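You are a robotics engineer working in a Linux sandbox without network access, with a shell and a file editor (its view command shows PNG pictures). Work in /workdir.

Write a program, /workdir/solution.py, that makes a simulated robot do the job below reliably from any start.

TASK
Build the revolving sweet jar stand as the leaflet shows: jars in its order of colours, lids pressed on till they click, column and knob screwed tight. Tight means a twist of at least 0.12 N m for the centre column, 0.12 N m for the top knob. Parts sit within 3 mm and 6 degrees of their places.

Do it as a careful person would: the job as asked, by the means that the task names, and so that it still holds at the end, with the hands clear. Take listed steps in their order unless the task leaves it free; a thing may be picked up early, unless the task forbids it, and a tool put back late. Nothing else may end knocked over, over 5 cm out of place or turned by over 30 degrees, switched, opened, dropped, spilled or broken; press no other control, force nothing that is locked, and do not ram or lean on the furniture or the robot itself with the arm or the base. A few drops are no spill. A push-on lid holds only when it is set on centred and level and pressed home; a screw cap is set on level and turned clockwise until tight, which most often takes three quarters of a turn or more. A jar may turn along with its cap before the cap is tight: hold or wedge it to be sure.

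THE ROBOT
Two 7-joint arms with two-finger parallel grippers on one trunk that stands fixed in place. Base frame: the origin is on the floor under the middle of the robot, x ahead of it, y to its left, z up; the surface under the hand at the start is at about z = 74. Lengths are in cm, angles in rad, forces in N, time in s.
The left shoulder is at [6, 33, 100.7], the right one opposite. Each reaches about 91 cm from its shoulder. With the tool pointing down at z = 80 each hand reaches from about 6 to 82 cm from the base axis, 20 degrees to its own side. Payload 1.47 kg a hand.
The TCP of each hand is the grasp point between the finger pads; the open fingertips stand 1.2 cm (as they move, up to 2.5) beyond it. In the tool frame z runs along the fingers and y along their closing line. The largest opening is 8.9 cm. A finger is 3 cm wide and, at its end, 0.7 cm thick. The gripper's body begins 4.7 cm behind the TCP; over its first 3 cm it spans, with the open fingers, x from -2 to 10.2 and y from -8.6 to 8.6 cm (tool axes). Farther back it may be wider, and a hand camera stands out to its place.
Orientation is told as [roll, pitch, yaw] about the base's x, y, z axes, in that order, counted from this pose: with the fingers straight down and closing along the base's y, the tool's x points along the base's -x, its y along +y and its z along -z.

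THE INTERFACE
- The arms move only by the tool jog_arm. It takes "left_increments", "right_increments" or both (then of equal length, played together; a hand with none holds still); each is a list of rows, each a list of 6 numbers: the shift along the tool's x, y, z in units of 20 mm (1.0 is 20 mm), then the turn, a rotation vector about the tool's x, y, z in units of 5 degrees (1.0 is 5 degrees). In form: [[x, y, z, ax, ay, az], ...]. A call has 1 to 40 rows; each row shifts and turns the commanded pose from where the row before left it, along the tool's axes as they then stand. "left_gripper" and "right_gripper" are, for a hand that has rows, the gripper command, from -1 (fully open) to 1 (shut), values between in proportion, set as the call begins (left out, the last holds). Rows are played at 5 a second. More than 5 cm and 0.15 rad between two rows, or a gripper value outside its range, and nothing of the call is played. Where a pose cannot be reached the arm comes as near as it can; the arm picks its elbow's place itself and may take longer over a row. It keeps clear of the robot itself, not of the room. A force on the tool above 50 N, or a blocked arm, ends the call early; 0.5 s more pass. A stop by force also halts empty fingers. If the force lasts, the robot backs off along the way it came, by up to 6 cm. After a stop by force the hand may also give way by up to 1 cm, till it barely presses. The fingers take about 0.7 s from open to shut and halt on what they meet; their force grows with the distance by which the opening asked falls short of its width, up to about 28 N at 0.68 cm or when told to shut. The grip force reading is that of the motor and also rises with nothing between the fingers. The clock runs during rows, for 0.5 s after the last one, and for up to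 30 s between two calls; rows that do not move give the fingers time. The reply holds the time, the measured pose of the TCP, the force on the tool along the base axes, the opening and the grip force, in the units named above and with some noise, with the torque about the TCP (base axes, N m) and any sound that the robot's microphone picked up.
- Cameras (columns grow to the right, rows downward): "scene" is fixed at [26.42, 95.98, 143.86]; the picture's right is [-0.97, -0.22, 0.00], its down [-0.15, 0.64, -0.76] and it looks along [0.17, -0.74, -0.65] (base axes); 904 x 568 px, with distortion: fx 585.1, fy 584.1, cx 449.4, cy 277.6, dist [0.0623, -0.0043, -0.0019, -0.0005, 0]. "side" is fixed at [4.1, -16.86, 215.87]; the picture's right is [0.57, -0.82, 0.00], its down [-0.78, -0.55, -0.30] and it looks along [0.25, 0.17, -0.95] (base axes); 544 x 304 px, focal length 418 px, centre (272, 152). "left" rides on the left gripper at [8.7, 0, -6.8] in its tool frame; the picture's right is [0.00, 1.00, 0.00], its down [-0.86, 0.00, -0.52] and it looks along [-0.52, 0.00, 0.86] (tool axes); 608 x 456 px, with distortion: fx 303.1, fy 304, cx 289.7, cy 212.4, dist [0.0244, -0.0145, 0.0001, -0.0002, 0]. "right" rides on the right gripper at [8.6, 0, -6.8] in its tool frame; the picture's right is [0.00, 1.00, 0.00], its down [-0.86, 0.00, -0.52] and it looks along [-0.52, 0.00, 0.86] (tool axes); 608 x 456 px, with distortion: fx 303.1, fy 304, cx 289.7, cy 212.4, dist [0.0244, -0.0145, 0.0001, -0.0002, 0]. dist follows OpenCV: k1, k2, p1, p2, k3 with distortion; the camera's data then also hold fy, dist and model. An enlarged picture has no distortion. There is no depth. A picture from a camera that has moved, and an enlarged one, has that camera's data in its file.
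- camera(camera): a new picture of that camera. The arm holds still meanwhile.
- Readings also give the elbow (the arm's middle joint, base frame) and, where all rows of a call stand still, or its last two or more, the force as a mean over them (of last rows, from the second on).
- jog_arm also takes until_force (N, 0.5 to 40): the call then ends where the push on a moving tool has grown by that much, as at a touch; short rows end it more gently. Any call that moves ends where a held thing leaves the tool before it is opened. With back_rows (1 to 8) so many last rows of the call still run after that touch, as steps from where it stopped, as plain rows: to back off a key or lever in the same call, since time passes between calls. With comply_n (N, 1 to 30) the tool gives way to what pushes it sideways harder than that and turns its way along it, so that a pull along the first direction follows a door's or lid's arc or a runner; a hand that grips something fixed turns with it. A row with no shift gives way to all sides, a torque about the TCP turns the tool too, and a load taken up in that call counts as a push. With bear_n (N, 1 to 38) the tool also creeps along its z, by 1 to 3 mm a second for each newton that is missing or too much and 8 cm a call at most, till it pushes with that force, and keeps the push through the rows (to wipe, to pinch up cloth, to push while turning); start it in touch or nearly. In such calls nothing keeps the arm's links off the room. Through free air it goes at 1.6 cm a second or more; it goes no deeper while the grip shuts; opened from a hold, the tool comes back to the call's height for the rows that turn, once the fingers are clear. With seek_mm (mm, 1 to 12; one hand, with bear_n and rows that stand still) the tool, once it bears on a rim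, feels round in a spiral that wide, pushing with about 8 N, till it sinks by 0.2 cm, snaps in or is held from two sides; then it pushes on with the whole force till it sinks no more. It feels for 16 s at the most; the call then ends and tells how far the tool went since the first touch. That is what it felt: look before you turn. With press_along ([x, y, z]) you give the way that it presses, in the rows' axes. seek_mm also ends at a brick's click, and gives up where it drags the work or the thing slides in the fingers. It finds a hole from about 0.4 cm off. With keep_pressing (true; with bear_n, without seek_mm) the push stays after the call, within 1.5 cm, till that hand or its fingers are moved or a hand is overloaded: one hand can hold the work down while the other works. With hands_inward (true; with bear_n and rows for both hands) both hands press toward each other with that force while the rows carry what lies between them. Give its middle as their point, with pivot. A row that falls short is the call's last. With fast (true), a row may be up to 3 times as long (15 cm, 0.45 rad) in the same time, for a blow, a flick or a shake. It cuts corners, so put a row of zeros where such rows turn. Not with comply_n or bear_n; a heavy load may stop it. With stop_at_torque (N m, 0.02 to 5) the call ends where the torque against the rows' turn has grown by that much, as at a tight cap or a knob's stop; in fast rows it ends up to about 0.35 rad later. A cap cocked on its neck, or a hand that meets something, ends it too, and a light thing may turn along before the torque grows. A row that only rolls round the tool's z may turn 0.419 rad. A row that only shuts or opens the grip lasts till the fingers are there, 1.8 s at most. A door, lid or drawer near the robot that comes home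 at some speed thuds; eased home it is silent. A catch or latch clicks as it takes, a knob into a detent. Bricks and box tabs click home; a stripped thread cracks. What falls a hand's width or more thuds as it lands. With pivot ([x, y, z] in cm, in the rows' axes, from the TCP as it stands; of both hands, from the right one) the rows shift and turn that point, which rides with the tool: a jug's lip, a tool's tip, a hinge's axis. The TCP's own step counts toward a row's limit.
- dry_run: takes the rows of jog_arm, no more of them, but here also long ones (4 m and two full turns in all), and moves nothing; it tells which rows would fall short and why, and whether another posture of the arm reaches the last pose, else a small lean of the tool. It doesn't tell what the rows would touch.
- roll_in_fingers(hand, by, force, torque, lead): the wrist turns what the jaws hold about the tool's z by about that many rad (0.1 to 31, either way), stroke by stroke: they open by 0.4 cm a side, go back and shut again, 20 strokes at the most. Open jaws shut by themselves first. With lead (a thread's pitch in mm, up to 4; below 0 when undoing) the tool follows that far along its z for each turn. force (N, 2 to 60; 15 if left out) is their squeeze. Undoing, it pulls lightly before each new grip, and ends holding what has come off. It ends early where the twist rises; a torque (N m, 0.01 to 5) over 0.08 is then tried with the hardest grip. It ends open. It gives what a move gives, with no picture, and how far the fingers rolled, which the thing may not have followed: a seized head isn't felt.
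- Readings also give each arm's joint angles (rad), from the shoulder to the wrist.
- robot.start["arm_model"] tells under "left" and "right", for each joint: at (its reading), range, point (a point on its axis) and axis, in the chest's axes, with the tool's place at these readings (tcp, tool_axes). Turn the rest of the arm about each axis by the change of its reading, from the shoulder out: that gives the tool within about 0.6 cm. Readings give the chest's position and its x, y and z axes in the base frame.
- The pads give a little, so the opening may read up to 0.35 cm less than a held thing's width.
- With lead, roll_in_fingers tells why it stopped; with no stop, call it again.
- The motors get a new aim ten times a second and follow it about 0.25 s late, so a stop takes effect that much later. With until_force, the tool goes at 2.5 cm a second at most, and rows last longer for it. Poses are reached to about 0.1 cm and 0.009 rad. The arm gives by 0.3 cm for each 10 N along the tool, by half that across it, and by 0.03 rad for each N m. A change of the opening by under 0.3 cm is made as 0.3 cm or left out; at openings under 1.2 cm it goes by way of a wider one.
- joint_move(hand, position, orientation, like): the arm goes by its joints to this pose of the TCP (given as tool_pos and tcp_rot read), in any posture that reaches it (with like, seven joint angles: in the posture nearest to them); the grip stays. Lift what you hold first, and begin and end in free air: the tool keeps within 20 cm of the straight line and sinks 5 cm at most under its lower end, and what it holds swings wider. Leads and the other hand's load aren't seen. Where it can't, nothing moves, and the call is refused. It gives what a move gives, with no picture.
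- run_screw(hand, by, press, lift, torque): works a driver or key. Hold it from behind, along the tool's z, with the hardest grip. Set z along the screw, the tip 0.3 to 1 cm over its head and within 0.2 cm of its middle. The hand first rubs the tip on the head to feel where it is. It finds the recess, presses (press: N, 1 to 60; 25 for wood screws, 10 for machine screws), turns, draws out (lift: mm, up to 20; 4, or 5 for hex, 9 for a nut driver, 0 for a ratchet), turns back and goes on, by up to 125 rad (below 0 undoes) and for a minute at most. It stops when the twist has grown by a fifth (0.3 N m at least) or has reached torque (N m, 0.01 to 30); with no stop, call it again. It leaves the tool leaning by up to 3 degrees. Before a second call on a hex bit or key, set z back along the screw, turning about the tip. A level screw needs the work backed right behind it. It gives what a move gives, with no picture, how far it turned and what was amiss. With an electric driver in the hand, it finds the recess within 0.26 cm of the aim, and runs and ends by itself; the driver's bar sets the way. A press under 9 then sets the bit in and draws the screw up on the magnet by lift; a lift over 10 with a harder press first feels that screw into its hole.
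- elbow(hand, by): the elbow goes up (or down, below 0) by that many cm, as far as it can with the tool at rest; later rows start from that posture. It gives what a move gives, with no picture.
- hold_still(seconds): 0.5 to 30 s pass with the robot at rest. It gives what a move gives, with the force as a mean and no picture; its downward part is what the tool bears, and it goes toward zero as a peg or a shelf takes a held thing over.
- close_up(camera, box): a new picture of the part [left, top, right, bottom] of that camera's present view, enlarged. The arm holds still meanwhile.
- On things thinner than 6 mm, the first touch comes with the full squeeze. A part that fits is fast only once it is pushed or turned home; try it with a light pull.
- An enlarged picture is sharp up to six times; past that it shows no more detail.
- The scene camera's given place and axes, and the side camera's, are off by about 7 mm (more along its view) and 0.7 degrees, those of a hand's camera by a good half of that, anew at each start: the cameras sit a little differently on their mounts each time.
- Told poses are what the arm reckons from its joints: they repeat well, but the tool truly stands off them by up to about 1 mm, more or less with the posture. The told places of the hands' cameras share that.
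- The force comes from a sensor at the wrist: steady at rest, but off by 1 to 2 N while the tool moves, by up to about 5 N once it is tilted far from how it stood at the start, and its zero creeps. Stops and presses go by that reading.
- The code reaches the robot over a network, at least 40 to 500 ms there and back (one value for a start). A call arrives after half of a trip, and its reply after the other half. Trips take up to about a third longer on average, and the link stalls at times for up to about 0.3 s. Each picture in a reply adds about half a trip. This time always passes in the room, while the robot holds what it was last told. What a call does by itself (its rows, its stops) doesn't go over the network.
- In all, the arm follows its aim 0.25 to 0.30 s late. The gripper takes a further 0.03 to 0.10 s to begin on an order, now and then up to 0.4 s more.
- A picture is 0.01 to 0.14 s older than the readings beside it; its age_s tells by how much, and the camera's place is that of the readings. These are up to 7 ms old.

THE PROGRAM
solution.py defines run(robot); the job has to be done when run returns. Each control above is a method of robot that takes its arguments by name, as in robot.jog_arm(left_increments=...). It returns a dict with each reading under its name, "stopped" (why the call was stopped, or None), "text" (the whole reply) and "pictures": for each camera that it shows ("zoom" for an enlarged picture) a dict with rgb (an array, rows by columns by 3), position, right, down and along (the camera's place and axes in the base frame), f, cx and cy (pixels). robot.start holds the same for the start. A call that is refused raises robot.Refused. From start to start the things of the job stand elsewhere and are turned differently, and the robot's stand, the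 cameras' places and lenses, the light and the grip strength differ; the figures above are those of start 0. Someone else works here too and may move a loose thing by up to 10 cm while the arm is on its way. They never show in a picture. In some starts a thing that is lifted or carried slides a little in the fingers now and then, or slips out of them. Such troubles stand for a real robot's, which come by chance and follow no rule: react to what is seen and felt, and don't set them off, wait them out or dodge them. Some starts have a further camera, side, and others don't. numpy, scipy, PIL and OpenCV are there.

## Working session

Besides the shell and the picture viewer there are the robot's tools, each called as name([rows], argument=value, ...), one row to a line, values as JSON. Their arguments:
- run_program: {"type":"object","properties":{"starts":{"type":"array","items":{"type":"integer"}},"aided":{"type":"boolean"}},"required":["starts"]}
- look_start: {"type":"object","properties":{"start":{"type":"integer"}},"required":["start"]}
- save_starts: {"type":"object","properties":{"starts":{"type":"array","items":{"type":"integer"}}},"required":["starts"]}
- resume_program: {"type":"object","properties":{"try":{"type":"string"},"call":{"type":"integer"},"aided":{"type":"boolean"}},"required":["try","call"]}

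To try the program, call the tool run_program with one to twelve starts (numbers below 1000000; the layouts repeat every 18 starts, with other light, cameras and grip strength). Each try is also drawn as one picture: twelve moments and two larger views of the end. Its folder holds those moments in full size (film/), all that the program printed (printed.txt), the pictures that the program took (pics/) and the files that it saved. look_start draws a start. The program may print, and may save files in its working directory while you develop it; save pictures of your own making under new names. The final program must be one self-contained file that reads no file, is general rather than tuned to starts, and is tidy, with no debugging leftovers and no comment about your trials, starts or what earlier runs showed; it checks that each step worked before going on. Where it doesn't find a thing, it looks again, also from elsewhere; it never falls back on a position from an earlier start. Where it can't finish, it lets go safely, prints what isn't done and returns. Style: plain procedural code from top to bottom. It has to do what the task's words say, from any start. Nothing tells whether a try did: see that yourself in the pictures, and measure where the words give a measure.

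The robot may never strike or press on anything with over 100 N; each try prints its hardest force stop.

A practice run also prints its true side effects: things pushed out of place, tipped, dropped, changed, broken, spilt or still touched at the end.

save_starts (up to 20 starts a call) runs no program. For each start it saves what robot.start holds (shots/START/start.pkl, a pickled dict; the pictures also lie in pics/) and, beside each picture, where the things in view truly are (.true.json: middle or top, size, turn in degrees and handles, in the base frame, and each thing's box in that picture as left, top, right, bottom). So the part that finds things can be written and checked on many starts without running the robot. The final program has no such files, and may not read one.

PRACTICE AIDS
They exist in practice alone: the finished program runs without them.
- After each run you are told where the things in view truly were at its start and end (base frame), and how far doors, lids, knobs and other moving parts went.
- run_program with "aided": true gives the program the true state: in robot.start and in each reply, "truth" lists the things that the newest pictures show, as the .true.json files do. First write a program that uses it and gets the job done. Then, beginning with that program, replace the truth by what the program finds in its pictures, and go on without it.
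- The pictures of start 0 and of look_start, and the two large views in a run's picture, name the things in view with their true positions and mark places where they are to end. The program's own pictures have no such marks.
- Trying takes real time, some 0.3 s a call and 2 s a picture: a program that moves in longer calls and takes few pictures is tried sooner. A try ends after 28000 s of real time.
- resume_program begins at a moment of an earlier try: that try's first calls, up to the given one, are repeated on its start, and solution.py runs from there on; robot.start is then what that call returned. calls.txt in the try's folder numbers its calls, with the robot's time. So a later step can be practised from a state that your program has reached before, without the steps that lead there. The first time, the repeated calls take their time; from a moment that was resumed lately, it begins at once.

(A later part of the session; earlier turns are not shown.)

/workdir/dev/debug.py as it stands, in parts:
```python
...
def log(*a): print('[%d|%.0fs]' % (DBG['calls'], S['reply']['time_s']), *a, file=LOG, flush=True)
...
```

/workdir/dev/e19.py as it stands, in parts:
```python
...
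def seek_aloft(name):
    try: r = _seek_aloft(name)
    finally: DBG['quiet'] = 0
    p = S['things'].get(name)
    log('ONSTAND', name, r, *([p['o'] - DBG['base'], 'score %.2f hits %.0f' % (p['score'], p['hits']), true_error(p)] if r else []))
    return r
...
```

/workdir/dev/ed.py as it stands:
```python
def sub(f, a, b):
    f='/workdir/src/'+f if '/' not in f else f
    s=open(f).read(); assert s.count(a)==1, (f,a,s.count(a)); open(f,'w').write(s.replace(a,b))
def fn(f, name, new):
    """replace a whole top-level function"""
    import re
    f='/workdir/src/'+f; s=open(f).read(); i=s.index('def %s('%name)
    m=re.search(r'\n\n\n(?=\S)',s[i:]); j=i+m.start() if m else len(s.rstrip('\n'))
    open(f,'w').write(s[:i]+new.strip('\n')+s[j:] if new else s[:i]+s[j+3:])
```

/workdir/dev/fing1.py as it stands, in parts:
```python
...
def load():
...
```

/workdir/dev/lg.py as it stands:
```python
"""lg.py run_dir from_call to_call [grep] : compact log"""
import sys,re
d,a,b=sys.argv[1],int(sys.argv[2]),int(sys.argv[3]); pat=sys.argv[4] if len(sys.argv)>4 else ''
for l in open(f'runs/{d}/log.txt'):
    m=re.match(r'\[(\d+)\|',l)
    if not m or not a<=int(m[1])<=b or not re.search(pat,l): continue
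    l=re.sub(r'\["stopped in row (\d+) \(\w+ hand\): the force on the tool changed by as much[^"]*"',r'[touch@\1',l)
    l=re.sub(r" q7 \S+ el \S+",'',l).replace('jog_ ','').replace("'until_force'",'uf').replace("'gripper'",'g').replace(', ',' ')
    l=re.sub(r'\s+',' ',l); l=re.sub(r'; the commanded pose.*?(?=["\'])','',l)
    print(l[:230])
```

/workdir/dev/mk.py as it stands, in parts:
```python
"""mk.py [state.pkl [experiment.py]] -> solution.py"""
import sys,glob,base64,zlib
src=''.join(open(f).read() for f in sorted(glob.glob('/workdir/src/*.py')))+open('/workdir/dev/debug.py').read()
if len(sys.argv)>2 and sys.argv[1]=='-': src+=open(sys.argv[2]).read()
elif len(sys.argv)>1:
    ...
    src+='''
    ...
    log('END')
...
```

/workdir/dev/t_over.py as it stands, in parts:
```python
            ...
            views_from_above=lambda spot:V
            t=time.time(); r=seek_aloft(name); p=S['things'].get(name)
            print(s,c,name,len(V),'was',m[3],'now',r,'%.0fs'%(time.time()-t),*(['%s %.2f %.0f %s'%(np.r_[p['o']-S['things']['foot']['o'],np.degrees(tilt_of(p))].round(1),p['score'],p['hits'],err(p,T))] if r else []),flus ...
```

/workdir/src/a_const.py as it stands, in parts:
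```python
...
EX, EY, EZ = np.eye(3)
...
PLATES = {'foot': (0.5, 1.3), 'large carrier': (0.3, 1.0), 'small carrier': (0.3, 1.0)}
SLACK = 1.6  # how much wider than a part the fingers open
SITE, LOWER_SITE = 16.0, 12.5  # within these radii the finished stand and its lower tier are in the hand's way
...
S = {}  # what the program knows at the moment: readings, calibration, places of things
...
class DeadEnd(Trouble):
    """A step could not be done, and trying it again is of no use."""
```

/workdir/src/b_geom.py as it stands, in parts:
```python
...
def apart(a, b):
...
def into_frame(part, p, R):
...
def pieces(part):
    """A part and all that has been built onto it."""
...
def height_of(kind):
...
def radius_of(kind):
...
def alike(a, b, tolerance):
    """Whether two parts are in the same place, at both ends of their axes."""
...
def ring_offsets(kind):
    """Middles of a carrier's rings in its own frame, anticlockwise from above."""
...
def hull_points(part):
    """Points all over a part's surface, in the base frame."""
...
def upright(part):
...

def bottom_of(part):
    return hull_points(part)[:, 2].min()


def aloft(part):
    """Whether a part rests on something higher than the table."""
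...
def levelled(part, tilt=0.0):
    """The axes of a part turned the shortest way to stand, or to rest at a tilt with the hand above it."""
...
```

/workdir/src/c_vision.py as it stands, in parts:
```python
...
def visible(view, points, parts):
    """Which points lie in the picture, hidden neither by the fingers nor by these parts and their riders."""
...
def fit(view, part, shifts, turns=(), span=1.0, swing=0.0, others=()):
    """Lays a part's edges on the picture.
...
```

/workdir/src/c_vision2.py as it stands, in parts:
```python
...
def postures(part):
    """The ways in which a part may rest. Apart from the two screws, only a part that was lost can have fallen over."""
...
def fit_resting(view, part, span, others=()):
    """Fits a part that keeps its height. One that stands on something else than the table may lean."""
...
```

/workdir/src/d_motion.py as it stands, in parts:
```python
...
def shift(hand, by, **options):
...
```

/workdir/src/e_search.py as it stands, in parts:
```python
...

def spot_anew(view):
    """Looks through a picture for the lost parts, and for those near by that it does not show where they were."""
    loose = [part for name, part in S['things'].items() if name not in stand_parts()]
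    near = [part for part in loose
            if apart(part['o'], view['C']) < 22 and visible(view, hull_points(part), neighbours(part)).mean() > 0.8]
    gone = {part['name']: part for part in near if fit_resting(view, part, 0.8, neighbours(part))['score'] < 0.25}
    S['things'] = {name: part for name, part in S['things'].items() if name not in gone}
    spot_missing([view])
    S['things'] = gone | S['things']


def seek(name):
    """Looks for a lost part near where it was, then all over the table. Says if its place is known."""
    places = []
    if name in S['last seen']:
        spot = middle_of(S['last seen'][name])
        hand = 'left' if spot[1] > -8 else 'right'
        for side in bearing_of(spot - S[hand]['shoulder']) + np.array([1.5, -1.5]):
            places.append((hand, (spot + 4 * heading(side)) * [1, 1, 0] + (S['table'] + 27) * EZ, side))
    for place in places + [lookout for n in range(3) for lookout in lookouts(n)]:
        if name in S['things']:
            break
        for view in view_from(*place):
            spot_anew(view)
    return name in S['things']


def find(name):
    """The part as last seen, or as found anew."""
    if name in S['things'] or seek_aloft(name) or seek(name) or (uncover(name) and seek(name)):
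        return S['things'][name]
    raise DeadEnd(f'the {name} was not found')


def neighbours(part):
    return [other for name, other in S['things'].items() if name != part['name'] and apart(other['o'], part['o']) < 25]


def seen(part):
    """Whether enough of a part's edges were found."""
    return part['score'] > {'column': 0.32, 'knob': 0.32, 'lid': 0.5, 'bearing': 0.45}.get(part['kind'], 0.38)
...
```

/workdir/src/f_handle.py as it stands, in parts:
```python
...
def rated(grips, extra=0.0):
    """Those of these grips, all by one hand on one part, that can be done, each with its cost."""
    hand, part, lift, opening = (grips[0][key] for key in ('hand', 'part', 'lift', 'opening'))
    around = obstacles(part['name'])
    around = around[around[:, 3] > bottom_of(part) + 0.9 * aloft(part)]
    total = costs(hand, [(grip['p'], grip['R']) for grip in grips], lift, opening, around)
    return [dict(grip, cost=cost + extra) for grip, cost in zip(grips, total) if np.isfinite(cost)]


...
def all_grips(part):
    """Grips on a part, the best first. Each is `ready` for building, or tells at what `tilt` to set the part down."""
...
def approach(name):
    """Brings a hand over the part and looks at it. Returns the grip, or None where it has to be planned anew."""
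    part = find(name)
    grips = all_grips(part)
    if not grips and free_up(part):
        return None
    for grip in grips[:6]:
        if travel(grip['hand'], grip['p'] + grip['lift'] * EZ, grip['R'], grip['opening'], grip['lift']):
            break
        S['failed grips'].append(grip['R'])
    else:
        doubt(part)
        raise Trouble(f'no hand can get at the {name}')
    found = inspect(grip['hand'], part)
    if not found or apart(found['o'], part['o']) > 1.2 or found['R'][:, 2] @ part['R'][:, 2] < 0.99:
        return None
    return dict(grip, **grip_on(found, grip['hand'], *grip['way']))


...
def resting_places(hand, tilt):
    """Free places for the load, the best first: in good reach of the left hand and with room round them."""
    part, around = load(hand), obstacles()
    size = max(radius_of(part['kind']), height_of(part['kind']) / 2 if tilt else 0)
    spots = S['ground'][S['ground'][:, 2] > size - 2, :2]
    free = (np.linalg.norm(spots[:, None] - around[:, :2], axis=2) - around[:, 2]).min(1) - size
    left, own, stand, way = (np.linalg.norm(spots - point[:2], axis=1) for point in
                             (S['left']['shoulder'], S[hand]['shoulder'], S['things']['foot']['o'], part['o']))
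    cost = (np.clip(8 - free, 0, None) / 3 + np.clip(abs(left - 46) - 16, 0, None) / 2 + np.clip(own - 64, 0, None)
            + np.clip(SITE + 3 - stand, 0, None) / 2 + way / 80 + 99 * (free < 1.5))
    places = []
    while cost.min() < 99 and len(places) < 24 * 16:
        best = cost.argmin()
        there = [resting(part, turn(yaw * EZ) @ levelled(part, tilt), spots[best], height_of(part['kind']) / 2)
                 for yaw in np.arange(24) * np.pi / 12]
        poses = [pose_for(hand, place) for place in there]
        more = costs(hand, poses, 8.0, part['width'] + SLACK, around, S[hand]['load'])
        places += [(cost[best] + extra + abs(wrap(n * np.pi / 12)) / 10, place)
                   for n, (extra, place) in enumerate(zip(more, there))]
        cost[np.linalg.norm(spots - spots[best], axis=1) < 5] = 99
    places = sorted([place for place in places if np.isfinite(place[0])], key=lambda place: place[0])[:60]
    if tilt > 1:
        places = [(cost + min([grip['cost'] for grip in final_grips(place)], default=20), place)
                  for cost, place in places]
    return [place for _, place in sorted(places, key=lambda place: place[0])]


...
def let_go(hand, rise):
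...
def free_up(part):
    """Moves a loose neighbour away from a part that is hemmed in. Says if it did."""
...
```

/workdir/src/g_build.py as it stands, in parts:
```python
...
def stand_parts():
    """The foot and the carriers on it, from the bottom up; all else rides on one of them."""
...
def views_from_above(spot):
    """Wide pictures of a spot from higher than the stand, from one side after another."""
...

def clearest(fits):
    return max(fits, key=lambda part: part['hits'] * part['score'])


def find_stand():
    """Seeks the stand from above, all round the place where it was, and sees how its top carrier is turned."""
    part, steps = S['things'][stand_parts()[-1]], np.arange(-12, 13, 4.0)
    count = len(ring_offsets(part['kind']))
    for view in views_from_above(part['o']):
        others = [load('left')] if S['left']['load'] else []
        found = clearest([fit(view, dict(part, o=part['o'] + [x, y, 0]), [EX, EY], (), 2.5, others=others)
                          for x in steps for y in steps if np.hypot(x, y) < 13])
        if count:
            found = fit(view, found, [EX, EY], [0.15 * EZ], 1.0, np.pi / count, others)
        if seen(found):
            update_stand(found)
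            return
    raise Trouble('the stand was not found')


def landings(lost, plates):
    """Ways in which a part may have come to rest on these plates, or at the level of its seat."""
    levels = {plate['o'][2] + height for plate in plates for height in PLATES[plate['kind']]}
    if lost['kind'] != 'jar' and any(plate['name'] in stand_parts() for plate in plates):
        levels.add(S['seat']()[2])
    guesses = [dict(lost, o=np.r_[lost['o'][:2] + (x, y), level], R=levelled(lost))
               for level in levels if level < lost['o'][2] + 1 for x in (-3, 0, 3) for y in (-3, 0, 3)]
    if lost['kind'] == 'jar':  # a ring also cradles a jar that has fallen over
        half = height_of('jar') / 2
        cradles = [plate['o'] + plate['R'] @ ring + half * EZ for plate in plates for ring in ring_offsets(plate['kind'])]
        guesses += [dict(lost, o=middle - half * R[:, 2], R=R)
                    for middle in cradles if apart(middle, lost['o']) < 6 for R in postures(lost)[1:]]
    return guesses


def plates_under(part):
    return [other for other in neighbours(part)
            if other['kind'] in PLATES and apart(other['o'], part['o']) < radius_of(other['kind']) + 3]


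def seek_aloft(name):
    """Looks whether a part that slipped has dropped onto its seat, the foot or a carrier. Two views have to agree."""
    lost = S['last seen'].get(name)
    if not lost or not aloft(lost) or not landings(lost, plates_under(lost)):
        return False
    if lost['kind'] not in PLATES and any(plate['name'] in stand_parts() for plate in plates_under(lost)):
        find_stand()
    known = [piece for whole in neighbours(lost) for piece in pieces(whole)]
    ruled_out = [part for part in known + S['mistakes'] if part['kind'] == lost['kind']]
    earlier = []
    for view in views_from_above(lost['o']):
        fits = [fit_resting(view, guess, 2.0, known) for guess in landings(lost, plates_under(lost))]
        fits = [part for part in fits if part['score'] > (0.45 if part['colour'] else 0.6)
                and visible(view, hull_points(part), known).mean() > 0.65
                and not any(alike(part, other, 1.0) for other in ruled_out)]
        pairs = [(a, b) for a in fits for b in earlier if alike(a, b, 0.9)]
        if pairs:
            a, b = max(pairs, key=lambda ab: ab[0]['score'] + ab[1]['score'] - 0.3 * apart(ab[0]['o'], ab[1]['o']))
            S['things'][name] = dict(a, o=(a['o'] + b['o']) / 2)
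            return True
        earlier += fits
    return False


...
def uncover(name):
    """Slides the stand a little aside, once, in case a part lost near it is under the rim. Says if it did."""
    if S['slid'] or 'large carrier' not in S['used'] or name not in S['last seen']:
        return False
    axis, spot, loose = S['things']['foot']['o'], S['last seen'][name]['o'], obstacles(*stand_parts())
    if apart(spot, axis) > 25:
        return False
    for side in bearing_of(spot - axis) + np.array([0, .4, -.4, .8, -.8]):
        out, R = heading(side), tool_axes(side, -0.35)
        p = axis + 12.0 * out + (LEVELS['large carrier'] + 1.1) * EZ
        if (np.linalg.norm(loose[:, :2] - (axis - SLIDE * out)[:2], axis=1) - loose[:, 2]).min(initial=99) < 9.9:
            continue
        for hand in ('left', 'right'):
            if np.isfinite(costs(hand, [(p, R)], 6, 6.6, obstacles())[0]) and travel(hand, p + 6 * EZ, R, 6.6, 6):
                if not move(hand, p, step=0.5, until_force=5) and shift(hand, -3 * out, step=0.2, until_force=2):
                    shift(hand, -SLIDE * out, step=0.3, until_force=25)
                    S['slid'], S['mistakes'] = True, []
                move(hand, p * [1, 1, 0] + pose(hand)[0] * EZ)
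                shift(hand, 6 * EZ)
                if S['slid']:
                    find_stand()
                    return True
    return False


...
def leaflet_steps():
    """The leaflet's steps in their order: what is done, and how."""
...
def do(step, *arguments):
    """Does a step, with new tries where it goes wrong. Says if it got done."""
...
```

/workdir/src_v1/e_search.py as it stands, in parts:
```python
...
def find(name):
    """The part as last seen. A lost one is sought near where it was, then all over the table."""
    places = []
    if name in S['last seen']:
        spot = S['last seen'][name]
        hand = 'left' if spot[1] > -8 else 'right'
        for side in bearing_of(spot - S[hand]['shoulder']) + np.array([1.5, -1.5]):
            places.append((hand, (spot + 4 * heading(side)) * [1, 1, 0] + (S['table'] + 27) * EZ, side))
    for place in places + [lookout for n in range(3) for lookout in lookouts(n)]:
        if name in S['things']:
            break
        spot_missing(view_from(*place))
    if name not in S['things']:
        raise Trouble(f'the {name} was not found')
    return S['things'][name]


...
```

```bash
cd /workdir && python3 - <<'E'
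exec(open('dev/ed.py').read())
fn('g_build.py','plates_under','''
def plates_under(part):
    """The carriers, and the foot while it is bare, that a part may have dropped on."""
    names = [name for name in PLATES if name != 'foot' or 'large carrier' not in S['used']]
    return [other for other in neighbours(part)
            if other['name'] in names and apart(other['o'], part['o']) < radius_of(other['kind']) + 3]


def credible(view, part, known):
    """Whether a fit among the known parts is clear, in plain view, and neither one of them nor an earlier mistake."""
    ruled_out = [other for other in known + S['mistakes'] if other['kind'] == part['kind']]
    clear = part['score'] > 0.45 if part['colour'] else part['score'] > 0.63 and upright(part)
    return (clear and visible(view, hull_points(part), known).mean() > 0.65
            and not any(alike(part, other, 1.0) for other in ruled_out))
''')
fn('g_build.py','seek_aloft','''
def seek_aloft(name):
    """Looks whether a part that slipped has dropped onto its seat, the foot or a carrier. Two views have to agree."""
    lost = S['last seen'].get(name)
    if not lost or not aloft(lost) or not landings(lost):
        return False
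    if lost['kind'] not in PLATES and any(plate['name'] in stand_parts() for plate in plates_under(lost)):
        find_stand()
    known, earlier = [piece for whole in neighbours(lost) for piece in pieces(whole)], []
    for view in views_from_above(lost['o']):
        fits = [fit_resting(view, guess, 2.0, known) for guess in landings(lost)]
        fits = [part for part in fits if credible(view, part, known)]
        agreed = [(a['score'] + b['score'] - 0.3 * np.linalg.norm(a['o'] - b['o']), dict(a, o=(a['o'] + b['o']) / 2))
                  for a in fits for b in earlier if alike(a, b, 0.9)]
        if agreed:
            S['things'][name] = max(agreed, key=lambda pair: pair[0])[1]
            return True
        earlier += fits
    return False
''')
fn('g_build.py','landings','')
sub('g_build.py','''def credible(''','''def landings(lost):
    """Ways in which a part may have come to rest on the plates under it, or at the level of its seat."""
    plates = plates_under(lost)
    levels = {plate['o'][2] + height for plate in plates for height in PLATES[plate['kind']]}
    if lost['kind'] != 'jar' and any(plate['name'] in stand_parts() for plate in plates):
        levels.add(S['seat']()[2])
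    guesses = [dict(lost, o=np.r_[lost['o'][:2] + (x, y), level], R=levelled(lost))
               for level in levels if level < lost['o'][2] + 1 for x in (-3, 0, 3) for y in (-3, 0, 3)]
    if lost['kind'] == 'jar':  # a ring also cradles a jar that has fallen over
        rings = [plate['o'] + plate['R'] @ ring for plate in plates for ring in ring_offsets(plate['kind'])]
        guesses += [dict(lost, o=ring + (EZ - R[:, 2]) * height_of('jar') / 2, R=R)
                    for ring in rings if apart(ring, lost['o']) < 6 for R in postures(lost)[1:]]
    return guesses


def credible(''')
fn('g_build.py','clearest','')
sub('g_build.py','''        found = clearest([fit(view, dict(part, o=part['o'] + [x, y, 0]), [EX, EY], (), 2.5, others=others)
                          for x in steps for y in steps if np.hypot(x, y) < 13])
''','''        fits = [fit(view, dict(part, o=part['o'] + [x, y, 0]), [EX, EY], (), 2.5, others=others)
                for x in steps for y in steps if np.hypot(x, y) < 13]
        found = max(fits, key=lambda found: found['hits'] * found['score'])
''')
E
(OMP_NUM_THREADS=1 python3 dev/t_over.py 031 0 1 2 3 4 5 7 8 > /tmp/a.txt 2>&1 & OMP_NUM_THREADS=1 python3 dev/t_over.py 032 0 1 3 4 6 7 8 > /tmp/b.txt 2>&1; wait); cat /tmp/a.txt /tmp/b.txt | sed -E 's/ +/ /g; s/was (True|False) now//' | cut -c1-110 | grep -vE "^7 (9|11|13|15|17|19|20).* bearing 1"
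```

```text
0 67 bearing 1 4  False 4s
1 129 red jar 2  True 5s [4.3 4.8 3.7 0. ] 0.50 119 [-0.02 0.28 0.1 ]
1 196 yellow jar 2  True 5s [-4.7 4.4 3.7 0. ] 0.52 125 [-0.16 0.1 0.1 ]
1 260 green jar 2  True 5s [-6.8 -2.6 3.7 0. ] 0.56 134 [-0.36 -0.22 -0.8 ]
1 324 purple jar 2  True 6s [ 4.2 -4. 3.7 0. ] 0.51 121 [-0.02 0.27 -0.1 ]
1 454 lid 7 4  False 5s
2 314 purple jar 2  True 6s [ 4.9 -4. 3.7 0. ] 0.61 146 [ 0.14 -0.13 -0.05]
2 421 lid 2 3  True 4s [-4.8 3.7 9.3 2.7] 0.85 104 ?
2 474 lid 3 4  False 5s
3 177 green jar 2  True 6s [-5. -3.9 3.7 0. ] 0.58 138 [-0.12 0.13 -0.04]
3 241 purple jar 2  True 7s [ 4.2 -7.5 4.4 0. ] 0.55 131 [-0.04 -0.08 -0.14]
4 190 purple jar 2  True 5s [ 4.4 -4.6 3.7 0. ] 0.56 133 [ 0.08 -0.05 -0.08]
4 274 lid 5 2  True 3s [4.4 4.2 9.2 3.1] 0.78 97 ?
4 327 lid 2 2  True 3s [-4.2 4.3 9.2 3.9] 0.89 109 ?
4 374 lid 6 2  True 3s [-4.3 -4.4 9.3 4.4] 0.70 87 ?
5 259 lid 2 2  True 3s [4.6 3.9 9.2 2.6] 0.82 101 ?
5 309 lid 1 3  False 4s
5 342 lid 1 4  False 4s
5 369 lid 1 4  False 4s
7 346 bearing 2 2  True 2s [ 0. 0. 14. 8.3] 0.71 45 [-0.1 -0.1 0.06]
7 391 small carrier 4  False 14s
8 441 orange jar 4  False 18s
0 48 green jar 2  True 4s [ 4.9 28.2 1. 0. ] 0.56 127 [-0. 0.08 -0.25]
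0 85 red jar 3  False 6s
0 100 red jar 4  True 4s [ 2.4 17.7 3.1 90. ] 0.51 95 [-0.02 0.06 -0.05]
1 55 lid 1 4  True 2s [ 13.6 -24.8 0.3 13.5] 0.68 84 ?
3 49 lid 1 2  True 1s [ 5.5 27.3 0.3 1.5] 0.89 109 ?
3 83 green jar 2  True 4s [-3.1 27.4 0.3 0. ] 0.66 148 [-0.25 0.07 -0.08]
3 123 yellow jar 4  True 6s [ 3.5 28.3 3.1 90. ] 0.52 97 [-0.01 0.13 0.02]
4 58 green jar 4  False 9s
4 112 yellow jar 4  True 4s [-0.8 20.8 3.1 90. ] 0.45 95 [-0.11 -0.01 0.06]
6 67 bearing 1 2  True 1s [ -2.7 -27.5 0.3 0.7] 0.83 64 [-0.01 0.03 -0.05]
6 81 bearing 1 2  True 1s [ -2.6 -26.8 0.3 19.3] 0.80 61 [-0.12 -0.11 -0.06]
6 94 bearing 1 2  True 1s [ -2.7 -26.9 0.3 2.4] 0.76 59 [-0.06 -0.1 -0.05]
6 107 bearing 1 2  True 1s [ -2.6 -27. 0.3 2.8] 0.85 66 [-0.12 -0.09 -0.05]
6 120 bearing 1 2  True 1s [ -2.5 -27. 0.3 18.5] 0.78 60 [-0.13 -0.19 -0.06]
6 133 bearing 1 2  True 1s [ -2.6 -27.1 0.3 1.7] 0.77 59 [-0.09 -0.14 -0.04]
7 55 bearing 1 3  True 2s [-6.3 -4.6 0.5 7.7] 0.76 58 [-0.06 0.06 0.08]
7 70 bearing 1 3  True 2s [-6.3 -4.6 0.5 8.2] 0.75 58 [-0.05 0.02 0.1 ]
8 54 lid 2 4  True 2s [ 7.3 -27.4 0.3 11.5] 0.69 85 [ 0.26 0.31 -0.62]
```

```bash
cd /workdir && awk 'length>120{print FILENAME":"FNR": "length}' src/*.py; python3 dev/mk.py - dev/e19.py
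```

```text
(no output)
```

run_program(starts=[0,1,3,4,7,9], aided=true)

```text
start 0: the program ran to its end; ended at 187 s after 93 calls; force stops 0; side effects: cj tier2 is still touched; picture: runs/033_start0/film.png
truly, at the start (base frame, cm): jar stand foot middle [46.5, 16.5, 77.8], turned -102.0 degrees; thrust bearing middle [66.9, 23.0, 74.5], turned -74.0 degrees; large jar carrier middle [47.5, 39.1, 75.5], turned -96.0 degrees; red sweet jar middle [50.2, 61.9, 77.1], turned 146.0 degrees; yellow sweet jar middle [42.4, -10.6, 77.1], turned -84.0 degrees; green sweet jar middle [41.3, 55.4, 77.1], turned 166.0 degrees; purple sweet jar middle [30.4, -32.6, 77.1], turned 35.0 degrees; thrust bearing middle [44.5, 2.7, 74.5], turned 79.0 degrees; small jar carrier middle [56.5, -10.9, 75.5], turned 96.0 degrees; orange sweet jar middle [30.7, 37.8, 77.1], turned -112.0 degrees; blue sweet jar middle [53.7, -29.5, 77.1], turned -105.0 degrees; white sweet jar middle [30.1, -12.9, 77.1], turned -152.0 degrees; centre column middle [58.3, 21.0, 80.3], turned -90.0 degrees; top knob middle [60.6, 13.3, 75.3], turned -28.0 degrees; jar lid middle [66.2, 32.1, 75.3], turned -67.0 degrees; jar lid middle [32.5, 21.7, 75.3], turned 115.0 degrees
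truly, at the end (base frame, cm): jar stand foot middle [46.5, 16.5, 77.8], turned -102.0 degrees; thrust bearing middle [59.1, -6.5, 78.0], turned -93.0 degrees; large jar carrier middle [47.5, 39.1, 75.5], turned -96.0 degrees; red sweet jar middle [50.2, 61.9, 77.1], turned 146.0 degrees; yellow sweet jar middle [42.4, -10.6, 77.1], turned -84.0 degrees; green sweet jar middle [41.3, 55.4, 77.1], turned 166.0 degrees; purple sweet jar middle [30.4, -32.6, 77.1], turned 35.0 degrees; thrust bearing middle [44.5, 2.7, 74.5], turned 79.0 degrees; small jar carrier middle [56.5, -10.9, 78.6], turned 97.0 degrees; orange sweet jar middle [30.7, 37.8, 77.1], turned -112.0 degrees; blue sweet jar middle [53.7, -29.5, 77.1], turned -105.0 degrees; white sweet jar middle [30.1, -12.9, 77.1], turned -152.0 degrees; centre column middle [58.3, 21.0, 80.3], turned -90.0 degrees; top knob middle [60.6, 13.3, 75.3], turned -28.0 degrees; jar lid middle [66.2, 32.1, 75.3], turned -67.0 degrees; jar lid middle [32.5, 21.7, 75.3], turned 115.0 degrees
Trouble: the bearing 2 was not where the fingers went
Trouble: the bearing 2 was not where the fingers went
Trouble: there is no free place for the small carrier
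Trouble: there is no free place for the small carrier
Trouble: there is no free place for the small carrier
Trouble: there is no free place for the small carrier
Trouble: there is no free place for the small carrier
Trouble: there is no free place for the small carrier
Trouble: there is no free place for the small carrier
Trouble: there is no free place for the small carrier
Trouble: there is no free place for the small carrier
Trouble: there is no free place for the small carrier
Not done: r, d, r, d, r, d, r, d, r

start 1: the program ran to its end; ended at 365 s after 178 calls; force stops 0; side effects: cj tier2 is still touched; picture: runs/033_start1/film.png
truly, at the start (base frame, cm): jar stand foot middle [40.1, 21.6, 77.8], turned -93.0 degrees; thrust bearing middle [64.7, 35.5, 74.5], turned 47.0 degrees; large jar carrier middle [43.8, 46.4, 75.5], turned -89.0 degrees; red sweet jar middle [26.0, 75.2, 77.1], turned 38.0 degrees; yellow sweet jar middle [28.0, -5.1, 77.1], turned -88.0 degrees; green sweet jar middle [28.1, 49.2, 77.1], turned -69.0 degrees; purple sweet jar middle [44.7, -17.0, 77.1], turned 156.0 degrees; thrust bearing middle [55.7, -13.2, 74.5], turned 59.0 degrees; small jar carrier middle [46.2, -0.5, 75.5], turned -86.0 degrees; orange sweet jar middle [36.8, 61.8, 77.1], turned -47.0 degrees; blue sweet jar middle [31.1, -21.4, 77.1], turned -91.0 degrees; white sweet jar middle [45.0, -26.9, 77.1], turned 75.0 degrees; centre column middle [55.1, 21.0, 75.6], turned 74.0 degrees; top knob middle [61.4, -5.5, 75.3], turned 26.0 degrees; jar lid middle [65.1, 63.3, 75.3], turned 121.0 degrees; jar lid middle [26.4, 39.6, 75.3], turned 20.0 degrees
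truly, at the end (base frame, cm): jar stand foot middle [40.1, 21.6, 77.8], turned -93.0 degrees; thrust bearing middle [30.0, 4.0, 74.5], turned 143.0 degrees; large jar carrier middle [43.6, 46.4, 75.5], turned -89.0 degrees; red sweet jar middle [62.3, 51.9, 76.6], turned 38.0 degrees; yellow sweet jar middle [64.2, 35.9, 77.1], turned -47.0 degrees; green sweet jar middle [28.1, 49.2, 77.1], turned -69.0 degrees; purple sweet jar middle [44.7, -17.0, 77.1], turned 156.0 degrees; thrust bearing middle [40.3, 0.0, 77.9], turned 67.0 degrees; small jar carrier middle [46.2, -0.5, 78.5], turned -86.0 degrees; orange sweet jar middle [36.8, 61.8, 77.1], turned -47.0 degrees; blue sweet jar middle [31.1, -21.4, 77.1], turned -91.0 degrees; white sweet jar middle [45.0, -26.9, 77.1], turned 75.0 degrees; centre column middle [55.1, 21.0, 75.6], turned 74.0 degrees; top knob middle [61.4, -5.5, 75.3], turned 26.0 degrees; jar lid middle [65.1, 63.3, 75.3], turned 121.0 degrees; jar lid middle [26.4, 39.6, 75.3], turned 20.0 degrees
retaken red jar
retaken bearing 2
retaken yellow jar
Trouble: there is no free place for the small carrier
Trouble: there is no free place for the small carrier
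Trouble: there is no free place for the small carrier
Trouble: there is no free place for the small carrier
Trouble: there is no free place for the small carrier
Trouble: there is no free place for the small carrier
Trouble: there is no free place for the small carrier
Trouble: there is no free place for the small carrier
Trouble: there is no free place for the small carrier
Trouble: there is no free place for the small carrier
Trouble: there is no free place for the small carrier
Trouble: there is no free place for the small carrier
Not done: r, d, r

start 3: the program ran to its end; ended at 479 s after 193 calls; force stops 0; side effects: none; picture: runs/033_start3/film.png
truly, at the start (base frame, cm): jar stand foot middle [47.9, 17.0, 77.8], turned -92.0 degrees; thrust bearing middle [71.0, 39.3, 74.5], turned 33.0 degrees; large jar carrier middle [49.2, 40.0, 75.5], turned -90.0 degrees; red sweet jar middle [55.2, 58.2, 77.1], turned 35.0 degrees; yellow sweet jar middle [35.8, -0.6, 77.1], turned -92.0 degrees; green sweet jar middle [43.1, 60.2, 77.1], turned 17.0 degrees; purple sweet jar middle [38.0, -21.2, 77.1], turned 96.0 degrees; thrust bearing middle [66.5, 3.9, 74.5], turned 127.0 degrees; small jar carrier middle [49.6, -0.9, 75.5], turned -88.0 degrees; orange sweet jar middle [34.7, 47.3, 77.1], turned -16.0 degrees; blue sweet jar middle [45.4, -17.6, 77.1], turned -81.0 degrees; white sweet jar middle [47.1, -26.3, 77.1], turned 139.0 degrees; centre column middle [66.8, 29.9, 75.6], turned -149.0 degrees; top knob middle [66.9, 19.0, 75.3], turned -11.0 degrees; jar lid middle [77.6, 48.4, 75.3], turned 106.0 degrees; jar lid middle [34.8, 32.7, 75.3], turned 120.0 degrees
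truly, at the end (base frame, cm): jar stand foot middle [47.9, 17.0, 77.8], turned -92.0 degrees; thrust bearing middle [71.0, 39.3, 74.5], turned 33.0 degrees; large jar carrier middle [49.2, 40.0, 75.5], turned -90.0 degrees; red sweet jar middle [56.0, 60.0, 77.1], turned -119.0 degrees; yellow sweet jar middle [66.2, 50.0, 77.1], turned 33.0 degrees; green sweet jar middle [42.1, 60.0, 77.1], turned 32.0 degrees; purple sweet jar middle [38.0, -21.2, 77.1], turned 96.0 degrees; thrust bearing middle [66.5, 3.9, 74.5], turned 127.0 degrees; small jar carrier middle [49.6, -0.9, 75.5], turned -88.0 degrees; orange sweet jar middle [34.7, 47.3, 77.1], turned -16.0 degrees; blue sweet jar middle [45.4, -17.6, 77.1], turned -81.0 degrees; white sweet jar middle [47.1, -26.3, 77.1], turned 139.0 degrees; centre column middle [66.8, 29.9, 75.6], turned -149.0 degrees; top knob middle [66.9, 19.0, 75.3], turned -11.0 degrees; jar lid middle [77.6, 48.4, 75.3], turned 106.0 degrees; jar lid middle [34.8, 32.7, 75.3], turned 120.0 degrees
retaken green jar
retaken yellow jar
retaken red jar
Trouble: the lid 1 was not found
Not done: r, d, r

start 4: the program ran to its end; ended at 470 s after 254 calls; force stops 0; side effects: none; picture: runs/033_start4/film.png
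truly, at the start (base frame, cm): jar stand foot middle [41.1, 25.2, 77.8], turned -56.0 degrees; thrust bearing middle [53.1, 64.5, 74.5], turned -168.0 degrees; large jar carrier middle [43.3, 48.5, 75.5], turned -90.0 degrees; red sweet jar middle [46.3, 63.0, 77.1], turned 28.0 degrees; yellow sweet jar middle [23.9, 10.4, 77.1], turned 28.0 degrees; green sweet jar middle [25.4, 59.0, 77.1], turned -87.0 degrees; purple sweet jar middle [27.5, -15.6, 77.1], turned -33.0 degrees; thrust bearing middle [57.2, 13.8, 74.5], turned 39.0 degrees; small jar carrier middle [41.1, 0.5, 75.5], turned -89.0 degrees; orange sweet jar middle [27.4, 50.5, 77.1], turned -94.0 degrees; blue sweet jar middle [62.1, -5.0, 77.1], turned 57.0 degrees; white sweet jar middle [39.7, -22.5, 77.1], turned 99.0 degrees; centre column middle [59.5, 43.5, 75.6], turned -48.0 degrees; top knob middle [25.9, 30.6, 75.3], turned -59.0 degrees; jar lid middle [64.8, 55.6, 75.3], turned 9.0 degrees; jar lid middle [35.5, 67.6, 75.3], turned 94.0 degrees
truly, at the end (base frame, cm): jar stand foot middle [41.1, 25.2, 77.8], turned -56.0 degrees; thrust bearing middle [53.1, 64.5, 74.5], turned -168.0 degrees; large jar carrier middle [43.3, 48.4, 75.5], turned -90.0 degrees; red sweet jar middle [58.1, 3.9, 77.1], turned 38.0 degrees; yellow sweet jar middle [23.9, 10.4, 77.1], turned 28.0 degrees; green sweet jar middle [58.2, 34.1, 77.1], turned -86.0 degrees; purple sweet jar middle [27.5, -15.6, 77.1], turned -33.0 degrees; thrust bearing middle [57.2, 13.8, 74.5], turned 39.0 degrees; small jar carrier middle [41.2, 0.4, 75.5], turned -90.0 degrees; orange sweet jar middle [27.4, 50.5, 77.1], turned -94.0 degrees; blue sweet jar middle [62.1, -5.0, 77.1], turned 57.0 degrees; white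 sweet jar middle [39.7, -22.5, 77.1], turned 99.0 degrees; centre column middle [59.5, 43.5, 75.6], turned -48.0 degrees; top knob middle [25.9, 30.6, 75.3], turned -59.0 degrees; jar lid middle [64.8, 55.6, 75.3], turned 9.0 degrees; jar lid middle [35.5, 67.6, 75.3], turned 94.0 degrees
Trouble: the red jar slipped out of the fingers
Trouble: the red jar slipped out of the fingers
retaken red jar
retaken lid 2
retaken green jar
Trouble: the lid 1 was not found
Not done: r, d, r

start 7: the program ran to its end; ended at 567 s after 253 calls; force stops 0; side effects: none; picture: runs/033_start7/film.png
truly, at the start (base frame, cm): jar stand foot middle [41.8, 12.3, 77.8], turned -68.0 degrees; thrust bearing middle [55.1, 31.4, 74.5], turned 101.0 degrees; large jar carrier middle [41.1, 36.1, 75.5], turned -94.0 degrees; red sweet jar middle [35.6, 59.9, 77.1], turned 137.0 degrees; yellow sweet jar middle [24.5, -7.0, 77.1], turned -62.0 degrees; green sweet jar middle [57.8, 44.4, 77.1], turned -173.0 degrees; purple sweet jar middle [26.6, -23.2, 77.1], turned 162.0 degrees; thrust bearing middle [26.1, 9.5, 74.5], turned 103.0 degrees; small jar carrier middle [41.7, -14.8, 75.5], turned 87.0 degrees; orange sweet jar middle [26.0, 41.2, 77.1], turned 1.0 degrees; blue sweet jar middle [56.9, -27.9, 77.1], turned 154.0 degrees; white sweet jar middle [37.4, -30.6, 77.1], turned -60.0 degrees; centre column middle [60.8, 19.8, 75.6], turned 3.0 degrees; top knob middle [58.2, -14.0, 75.3], turned -114.0 degrees; jar lid middle [44.0, 56.0, 75.3], turned -105.0 degrees; jar lid middle [23.3, 26.4, 75.3], turned -101.0 degrees
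truly, at the end (base frame, cm): jar stand foot middle [41.8, 12.3, 77.8], turned -68.0 degrees; thrust bearing middle [60.3, 32.3, 74.5], turned 168.0 degrees; large jar carrier middle [41.1, 36.1, 75.5], turned -94.0 degrees; red sweet jar middle [54.2, -4.3, 76.6], turned -167.0 degrees; yellow sweet jar middle [23.9, -8.0, 77.1], turned 31.0 degrees; green sweet jar middle [66.0, 48.1, 77.1], turned -25.0 degrees; purple sweet jar middle [26.6, -23.2, 77.1], turned 162.0 degrees; thrust bearing middle [26.1, 9.5, 74.5], turned 103.0 degrees; small jar carrier middle [41.7, -14.7, 75.5], turned 87.0 degrees; orange sweet jar middle [26.0, 41.2, 77.1], turned 1.0 degrees; blue sweet jar middle [56.9, -27.9, 77.1], turned 154.0 degrees; white sweet jar middle [37.4, -30.6, 77.1], turned -60.0 degrees; centre column middle [60.8, 19.8, 75.6], turned 3.0 degrees; top knob middle [58.2, -14.0, 75.3], turned -114.0 degrees; jar lid middle [44.0, 56.0, 75.3], turned -105.0 degrees; jar lid middle [23.3, 26.4, 75.3], turned -101.0 degrees
retaken red jar
retaken yellow jar
retaken bearing 2
retaken lid 2
retaken green jar
The stand is built.

start 9: the program ran to its end; ended at 218 s after 111 calls; force stops 0; side effects: none; picture: runs/033_start9/film.png
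truly, at the start (base frame, cm): jar stand foot middle [44.6, 24.7, 77.8], turned -97.0 degrees; thrust bearing middle [60.4, 60.2, 74.5], turned 58.0 degrees; large jar carrier middle [47.0, 53.3, 75.5], turned -93.0 degrees; red sweet jar middle [35.5, 73.2, 77.1], turned -92.0 degrees; yellow sweet jar middle [29.8, 2.7, 77.1], turned -83.0 degrees; green sweet jar middle [30.8, 59.0, 77.1], turned 71.0 degrees; purple sweet jar middle [34.7, -21.6, 77.1], turned -38.0 degrees; thrust bearing middle [66.3, 13.9, 74.5], turned -37.0 degrees; small jar carrier middle [48.3, 1.5, 75.5], turned -90.0 degrees; orange sweet jar middle [28.6, 49.3, 77.1], turned 40.0 degrees; blue sweet jar middle [30.4, -7.3, 77.1], turned -22.0 degrees; white sweet jar middle [48.1, -18.5, 77.1], turned 127.0 degrees; centre column middle [65.6, 8.0, 75.6], turned 51.0 degrees; top knob middle [58.3, 25.1, 75.3], turned -1.0 degrees; jar lid middle [43.9, 70.7, 75.3], turned -160.0 degrees; jar lid middle [35.9, 37.5, 75.3], turned -56.0 degrees
truly, at the end (base frame, cm): jar stand foot middle [44.6, 24.7, 77.8], turned -97.0 degrees; thrust bearing middle [60.4, 60.2, 74.5], turned 58.0 degrees; large jar carrier middle [47.0, 53.3, 75.5], turned -93.0 degrees; red sweet jar middle [35.5, 73.2, 77.1], turned -92.0 degrees; yellow sweet jar middle [29.8, 2.7, 77.1], turned -83.0 degrees; green sweet jar middle [30.8, 59.0, 77.1], turned 71.0 degrees; purple sweet jar middle [34.7, -21.6, 77.1], turned -38.0 degrees; thrust bearing middle [60.2, 37.7, 74.5], turned 7.0 degrees; small jar carrier middle [48.3, 1.5, 75.5], turned -90.0 degrees; orange sweet jar middle [28.6, 49.3, 77.1], turned 40.0 degrees; blue sweet jar middle [30.4, -7.3, 77.1], turned -22.0 degrees; white sweet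 jar middle [48.1, -18.5, 77.1], turned 127.0 degrees; centre column middle [65.6, 8.0, 75.6], turned 51.0 degrees; top knob middle [58.3, 25.1, 75.3], turned -1.0 degrees; jar lid middle [53.5, 1.1, 76.1], turned -173.0 degrees; jar lid middle [35.9, 37.5, 75.3], turned -56.0 degrees
retaken bearing 1
Trouble: the lid 1 was not found
Not done: r, d, r, d, r, d, r
```

```bash
cd /workdir && python3 - <<'E'
import cv2,numpy as np,glob
ims=[cv2.imread(sorted(glob.glob(f'runs/033_start{s}/drop*.jpg'))[-1])[40:320,165:415] for s in (0,1,3,4,9)]
cv2.imwrite('v/d.jpg',np.hstack(ims))
E
python3 dev/lg.py 033_start1 160 178 'ONSTAND|fit|GRIP|LANDED' | cut -c1-170;  python3 dev/lg.py 033_start4 40 130 'ONSTAND|GRIP|LANDED|LOSE' | cut -c1-150
```

```text
[164|335s] LANDED [('thrust be' [-5.9 0.6 0.9] 180)] 
[170|349s] ONSTAND bearing 1 True [-5.97 0.67 0.31] score 0.75 hits 58 ERR [-0.16 0.04 -0.1 ] tilt 180 yaw 67.0 
[173|356s] fit f026_c173_smallcarrier o [46.16 -0.44 74. ] d [-0.08 0.2 0. ] axis [0. 0. 1.] yaw 64.0 score 0.91 ERR [-0.04 0.06 0. ] tilt 0 yaw -86.0 
[173|356s] GRIP small carrier left [0. 0. 0.] True 0.0 cost 0.72 
[177|363s] fit f027_c177_smallcarrier o [46.16 -0.46 73.96] d [ 0. -0.05 -0.04] axis [ 0.01 -0. 1. ] yaw 64.0 score 0.80 ERR [-0.02 0.04 -0.04] tilt 0 yaw -86.0 
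[41|90s] LOSE red jar [48.74 59.02 81.55] None since lift 1.8 
[47|100s] ONSTAND red jar True [ 2.12 59.46 1. ] score 0.45 hits 102 ERR [ 0.28 -0.35 1.07] tilt 0 yaw 29.0 
[50|106s] LOSE red jar [43.18 60.15 75.07] None since lift 17.9 
[62|128s] ONSTAND red jar False 
[68|138s] GRIP red jar left [1.57 0. 0. ] True 0.0 cost 0.90 
[73|146s] LOSE red jar [42.86 60.54 77.07] None since lift 58.4 
[82|162s] ONSTAND red jar True [ 1.74 60.13 0.3 ] score 0.61 hits 137 ERR [-0.09 0.21 0.37] tilt 0 yaw 31.0 
[85|167s] GRIP red jar left [0. 0. 0.] False 0.0 cost 0.80 
[100|186s] GRIP red jar left [0. 0. 0.] True 0.0 cost 0.70 
[109|204s] LOSE red jar [43.16 1.3 80.16] None since lift 10.4 
[110|204s] LANDED [] 
[122|231s] ONSTAND red jar False 
[128|243s] GRIP red jar left [ 0. -0.55 0. ] False 0.0 cost 0.81 
```

View /workdir/v/d.jpg

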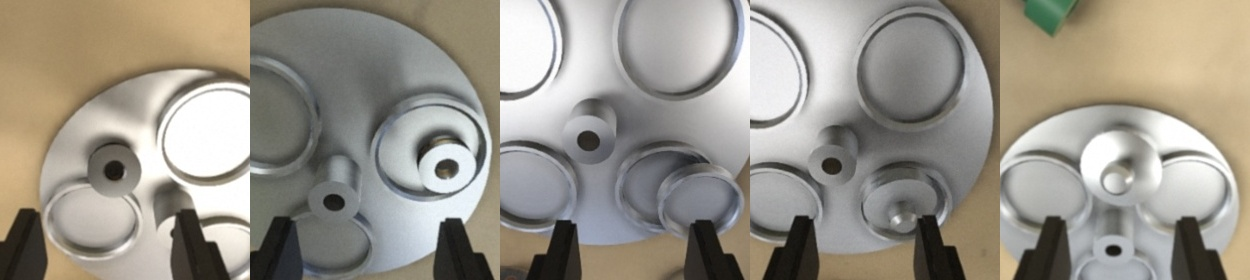

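```bash
cd /workdir && python3 - <<'E'
exec(open('dev/ed.py').read())
fn('b_geom.py','bottom_of','''
def bottom_of(part):
    return part['o'][2] if upright(part) else hull_points(part)[:, 2].min()
''')
fn('g_build.py','plates_under','''
def plates_under(part, margin):
    """The carriers, and the foot while it is bare, that a part is over."""
    names = [name for name in PLATES if name != 'foot' or 'large carrier' not in S['used']]
    return [other for other in neighbours(part)
            if other['name'] in names and apart(other['o'], part['o']) < radius_of(other['kind']) + margin]


def over_stand(part, margin):
    return aloft(part) and any(plate['name'] in stand_parts() for plate in plates_under(part, margin))
''')
sub('g_build.py','''    plates = plates_under(lost)
''','''    plates = plates_under(lost, BOUNCE)
''')
sub('g_build.py','''and any(plate['name'] in stand_parts() for plate in plates):''','''and over_stand(lost, BOUNCE):''')
sub('g_build.py','''and any(plate['name'] in stand_parts() for plate in plates_under(lost)):''','''and over_stand(lost, BOUNCE):''')
sub('g_build.py','''               for level in levels if level < lost['o'][2] + 1 for x in (-3, 0, 3) for y in (-3, 0, 3)]''','''               for level in levels if level < lost['o'][2] + 1 for x in steps for y in steps]''')
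sub('g_build.py','''    plates = plates_under(lost, BOUNCE)
''','''    plates, steps = plates_under(lost, BOUNCE), (-BOUNCE, 0, BOUNCE)
''')
fn('g_build.py','credible','''
def credible(view, part, known):
    """Whether a fit is clear, over a plate, in plain view, and neither a known part nor an earlier mistake."""
    ruled_out = [other for other in known + S['mistakes'] if other['kind'] == part['kind']]
    clear = part['score'] > 0.45 if part['colour'] else part['score'] > 0.63 and upright(part)
    return (clear and plates_under(part, 0.8) and visible(view, hull_points(part), known).mean() > 0.65
            and not any(alike(part, other, 1.0) for other in ruled_out))
''')
sub('a_const.py','''SLACK = 1.6''','''BOUNCE = 3.0  # how far to the side a dropped part is sought on them
SLACK = 1.6''')
fn('e_search.py','find','''
def find(name):
    """The part as last seen, or as found anew: on the table, on top of other parts, or under the stand's rim."""
    searches = [seek, seek_aloft, uncover, seek]
    if name in S['last seen'] and over_stand(S['last seen'][name], 1.0):
        searches[:2] = seek_aloft, seek
    for search in searches:
        if name not in S['things']:
            search(name)
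    if name not in S['things']:
        raise DeadEnd(f'the {name} was not found')
    return S['things'][name]
''')
sub('e_search.py','''then all over the table. Says if its place is known."""''','''then all over the table."""''')
sub('e_search.py','''            spot_anew(view)
    return name in S['things']
''','''            spot_anew(view)
''')
sub('g_build.py','''    if not lost or not aloft(lost) or not landings(lost):
        return False
''','''    if not lost or not aloft(lost) or not landings(lost):
        return
''')
sub('g_build.py','''            return True
        earlier += fits
    return False
''','''            return
        earlier += fits
''')
sub('g_build.py','''is under the rim. Says if it did."""
    if S['slid'] or 'large carrier' not in S['used'] or name not in S['last seen']:
        return False
''','''is under the rim."""
    if S['slid'] or 'large carrier' not in S['used'] or name not in S['last seen']:
        return
''')
sub('g_build.py','''    if apart(spot, axis) > 25:
        return False
''','''    if apart(spot, axis) > 25:
        return
''')
sub('g_build.py','''                    find_stand()
                    return True
    return False
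''','''                    find_stand()
                    return
''')
sub('f_handle.py','''    if not grips and free_up(part):''','''    if not grips and not aloft(part) and free_up(part):''')
# places for big parts
sub('f_handle.py','''    spots = S['ground'][S['ground'][:, 2] > size - 2, :2]
''','''    ground = S['ground'][S['ground'][:, 2] > min(size - 2, 2)]
    spots, inside = ground[:, :2], ground[:, 2]
''')
sub('f_handle.py','''            + np.clip(SITE + 3 - stand, 0, None) / 2 + way / 80 + 99 * (free < 1.5))
''','''            + np.clip(SITE + 3 - stand, 0, None) / 2 + 3 * np.clip(size - 2 - inside, 0, None) + way / 80
            + 30 * (free < 1.5) + 99 * (free < 0.5))
''')
fn('g_build.py','run','''
def give_up_load(hand):
    """Lowers a load for which no place was found until it rests on something, and lets go."""
    shift(hand, (S['table'] - 1 - bottom_of(load(hand))) * EZ, step=0.5, until_force=4)
    let_go(hand, 8)


def run(robot):
    """Does the steps one after another for as long as they work, and takes the hands away."""
    S.clear()
    S.update({'robot': robot, 'reply': robot.start, 'table': 74.0, 'things': {}, 'used': [], 'mistakes': [],
              'last seen': {}, 'leaflet': np.zeros((0, 4)), 'seat': None, 'clicked': False, 'slid': False})
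    for hand in ('left', 'right'):
        shoulder = robot.start['arm_model'][hand]['point'][0] @ np.array(robot.start['chest axes'])
        S[hand] = dict(shoulder=robot.start['chest position'] + shoulder, load=None, parked=False)
    to_do = leaflet_steps()
    while to_do and do(*to_do[0][1:]):
        to_do.pop(0)
    print('Not done: ' + ', '.join(step[0] for step in to_do) if to_do else 'The stand is built.')
    for hand in ('left', 'right'):
        if not S[hand]['parked'] and not do(park, hand) and S[hand]['load']:
            give_up_load(hand)
''')
for f in ('dev/e18.py','dev/e19.py'):
    sub(f,"p = S['things'].get(name)\n    log('ONSTAND'","p = S['things'].get(name); r = bool(p)\n    log('ONSTAND'")
sub('dev/t_over.py',"p=S['things'].get(name)","p=S['things'].get(name); r=bool(p)")
E
cat > dev/t_place.py <<'E'
exec(open('dev/lib.py').read())
for f in sorted(glob.glob('runs/025_start*/'))+sorted(glob.glob('runs/031_start[0-5]/')):
    st=sorted(glob.glob(f+'state_*.pkl'))[2]; out=[]
    for name in ('large carrier','small carrier'):
        S.clear(); S.update(pickle.load(open(st,'rb'))[0]); S['seat']=None; S['failed grips']=[]
        part=S['things'][name]; g=all_grips(part)[0]; del S['things'][name]
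        pose=lambda h:(g['p'],g['R']); S[g['hand']]['load']=into_frame(g['part'],g['p'],g['R'])
        pl=resting_places(g['hand'],0.0)
        out.append((part['o'][:2].round().tolist(),len(pl),pl and pl[0]['o'][:2].round().tolist()))
    print(f[5:],out)
E
python3 dev/t_place.py
```

```text
025_start10/ [([48.0, 43.0], 60, [46.0, 46.0]), ([46.0, -8.0], 60, [44.0, -8.0])]
025_start11/ [([56.0, 42.0], 60, [68.0, 28.0]), ([58.0, -9.0], 60, [68.0, 24.0])]
025_start13/ [([54.0, 41.0], 60, [64.0, 38.0]), ([52.0, -5.0], 60, [50.0, -8.0])]
025_start15/ [([52.0, 45.0], 60, [52.0, 44.0]), ([51.0, -1.0], 60, [50.0, -2.0])]
025_start16/ [([48.0, 48.0], 60, [52.0, 50.0]), ([46.0, 2.0], 60, [50.0, 2.0])]
025_start17/ [([57.0, 45.0], 60, [58.0, 50.0]), ([68.0, 2.0], 60, [60.0, -2.0])]
025_start18/ [([48.0, 39.0], 60, [50.0, 40.0]), ([57.0, -11.0], 60, [56.0, 0.0])]
025_start19/ [([44.0, 46.0], 60, [48.0, 46.0]), ([46.0, -0.0], 60, [46.0, 0.0])]
025_start20/ [([60.0, 45.0], 60, [62.0, 44.0]), ([65.0, -6.0], 60, [60.0, 2.0])]
025_start21/ [([49.0, 40.0], 60, [52.0, 40.0]), ([50.0, -1.0], 60, [54.0, -4.0])]
025_start22/ [([43.0, 49.0], 41, [42.0, 46.0]), ([41.0, 0.0], 60, [42.0, 2.0])]
025_start23/ [([58.0, 49.0], 42, [56.0, 50.0]), ([65.0, 2.0], 60, [62.0, 6.0])]
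031_start0/ [([47.0, 39.0], 60, [50.0, 40.0]), ([57.0, -11.0], 60, [54.0, -4.0])]
031_start1/ [([44.0, 46.0], 60, [48.0, 46.0]), ([46.0, -1.0], 60, [44.0, 0.0])]
031_start2/ [([60.0, 45.0], 60, [62.0, 42.0]), ([65.0, -6.0], 60, [60.0, 0.0])]
031_start3/ [([49.0, 40.0], 60, [52.0, 40.0]), ([50.0, -1.0], 60, [54.0, -4.0])]
031_start4/ [([43.0, 48.0], 41, [42.0, 46.0]), ([41.0, 0.0], 60, [42.0, 2.0])]
031_start5/ [([58.0, 48.0], 42, [56.0, 50.0]), ([65.0, 2.0], 60, [62.0, 6.0])]
```

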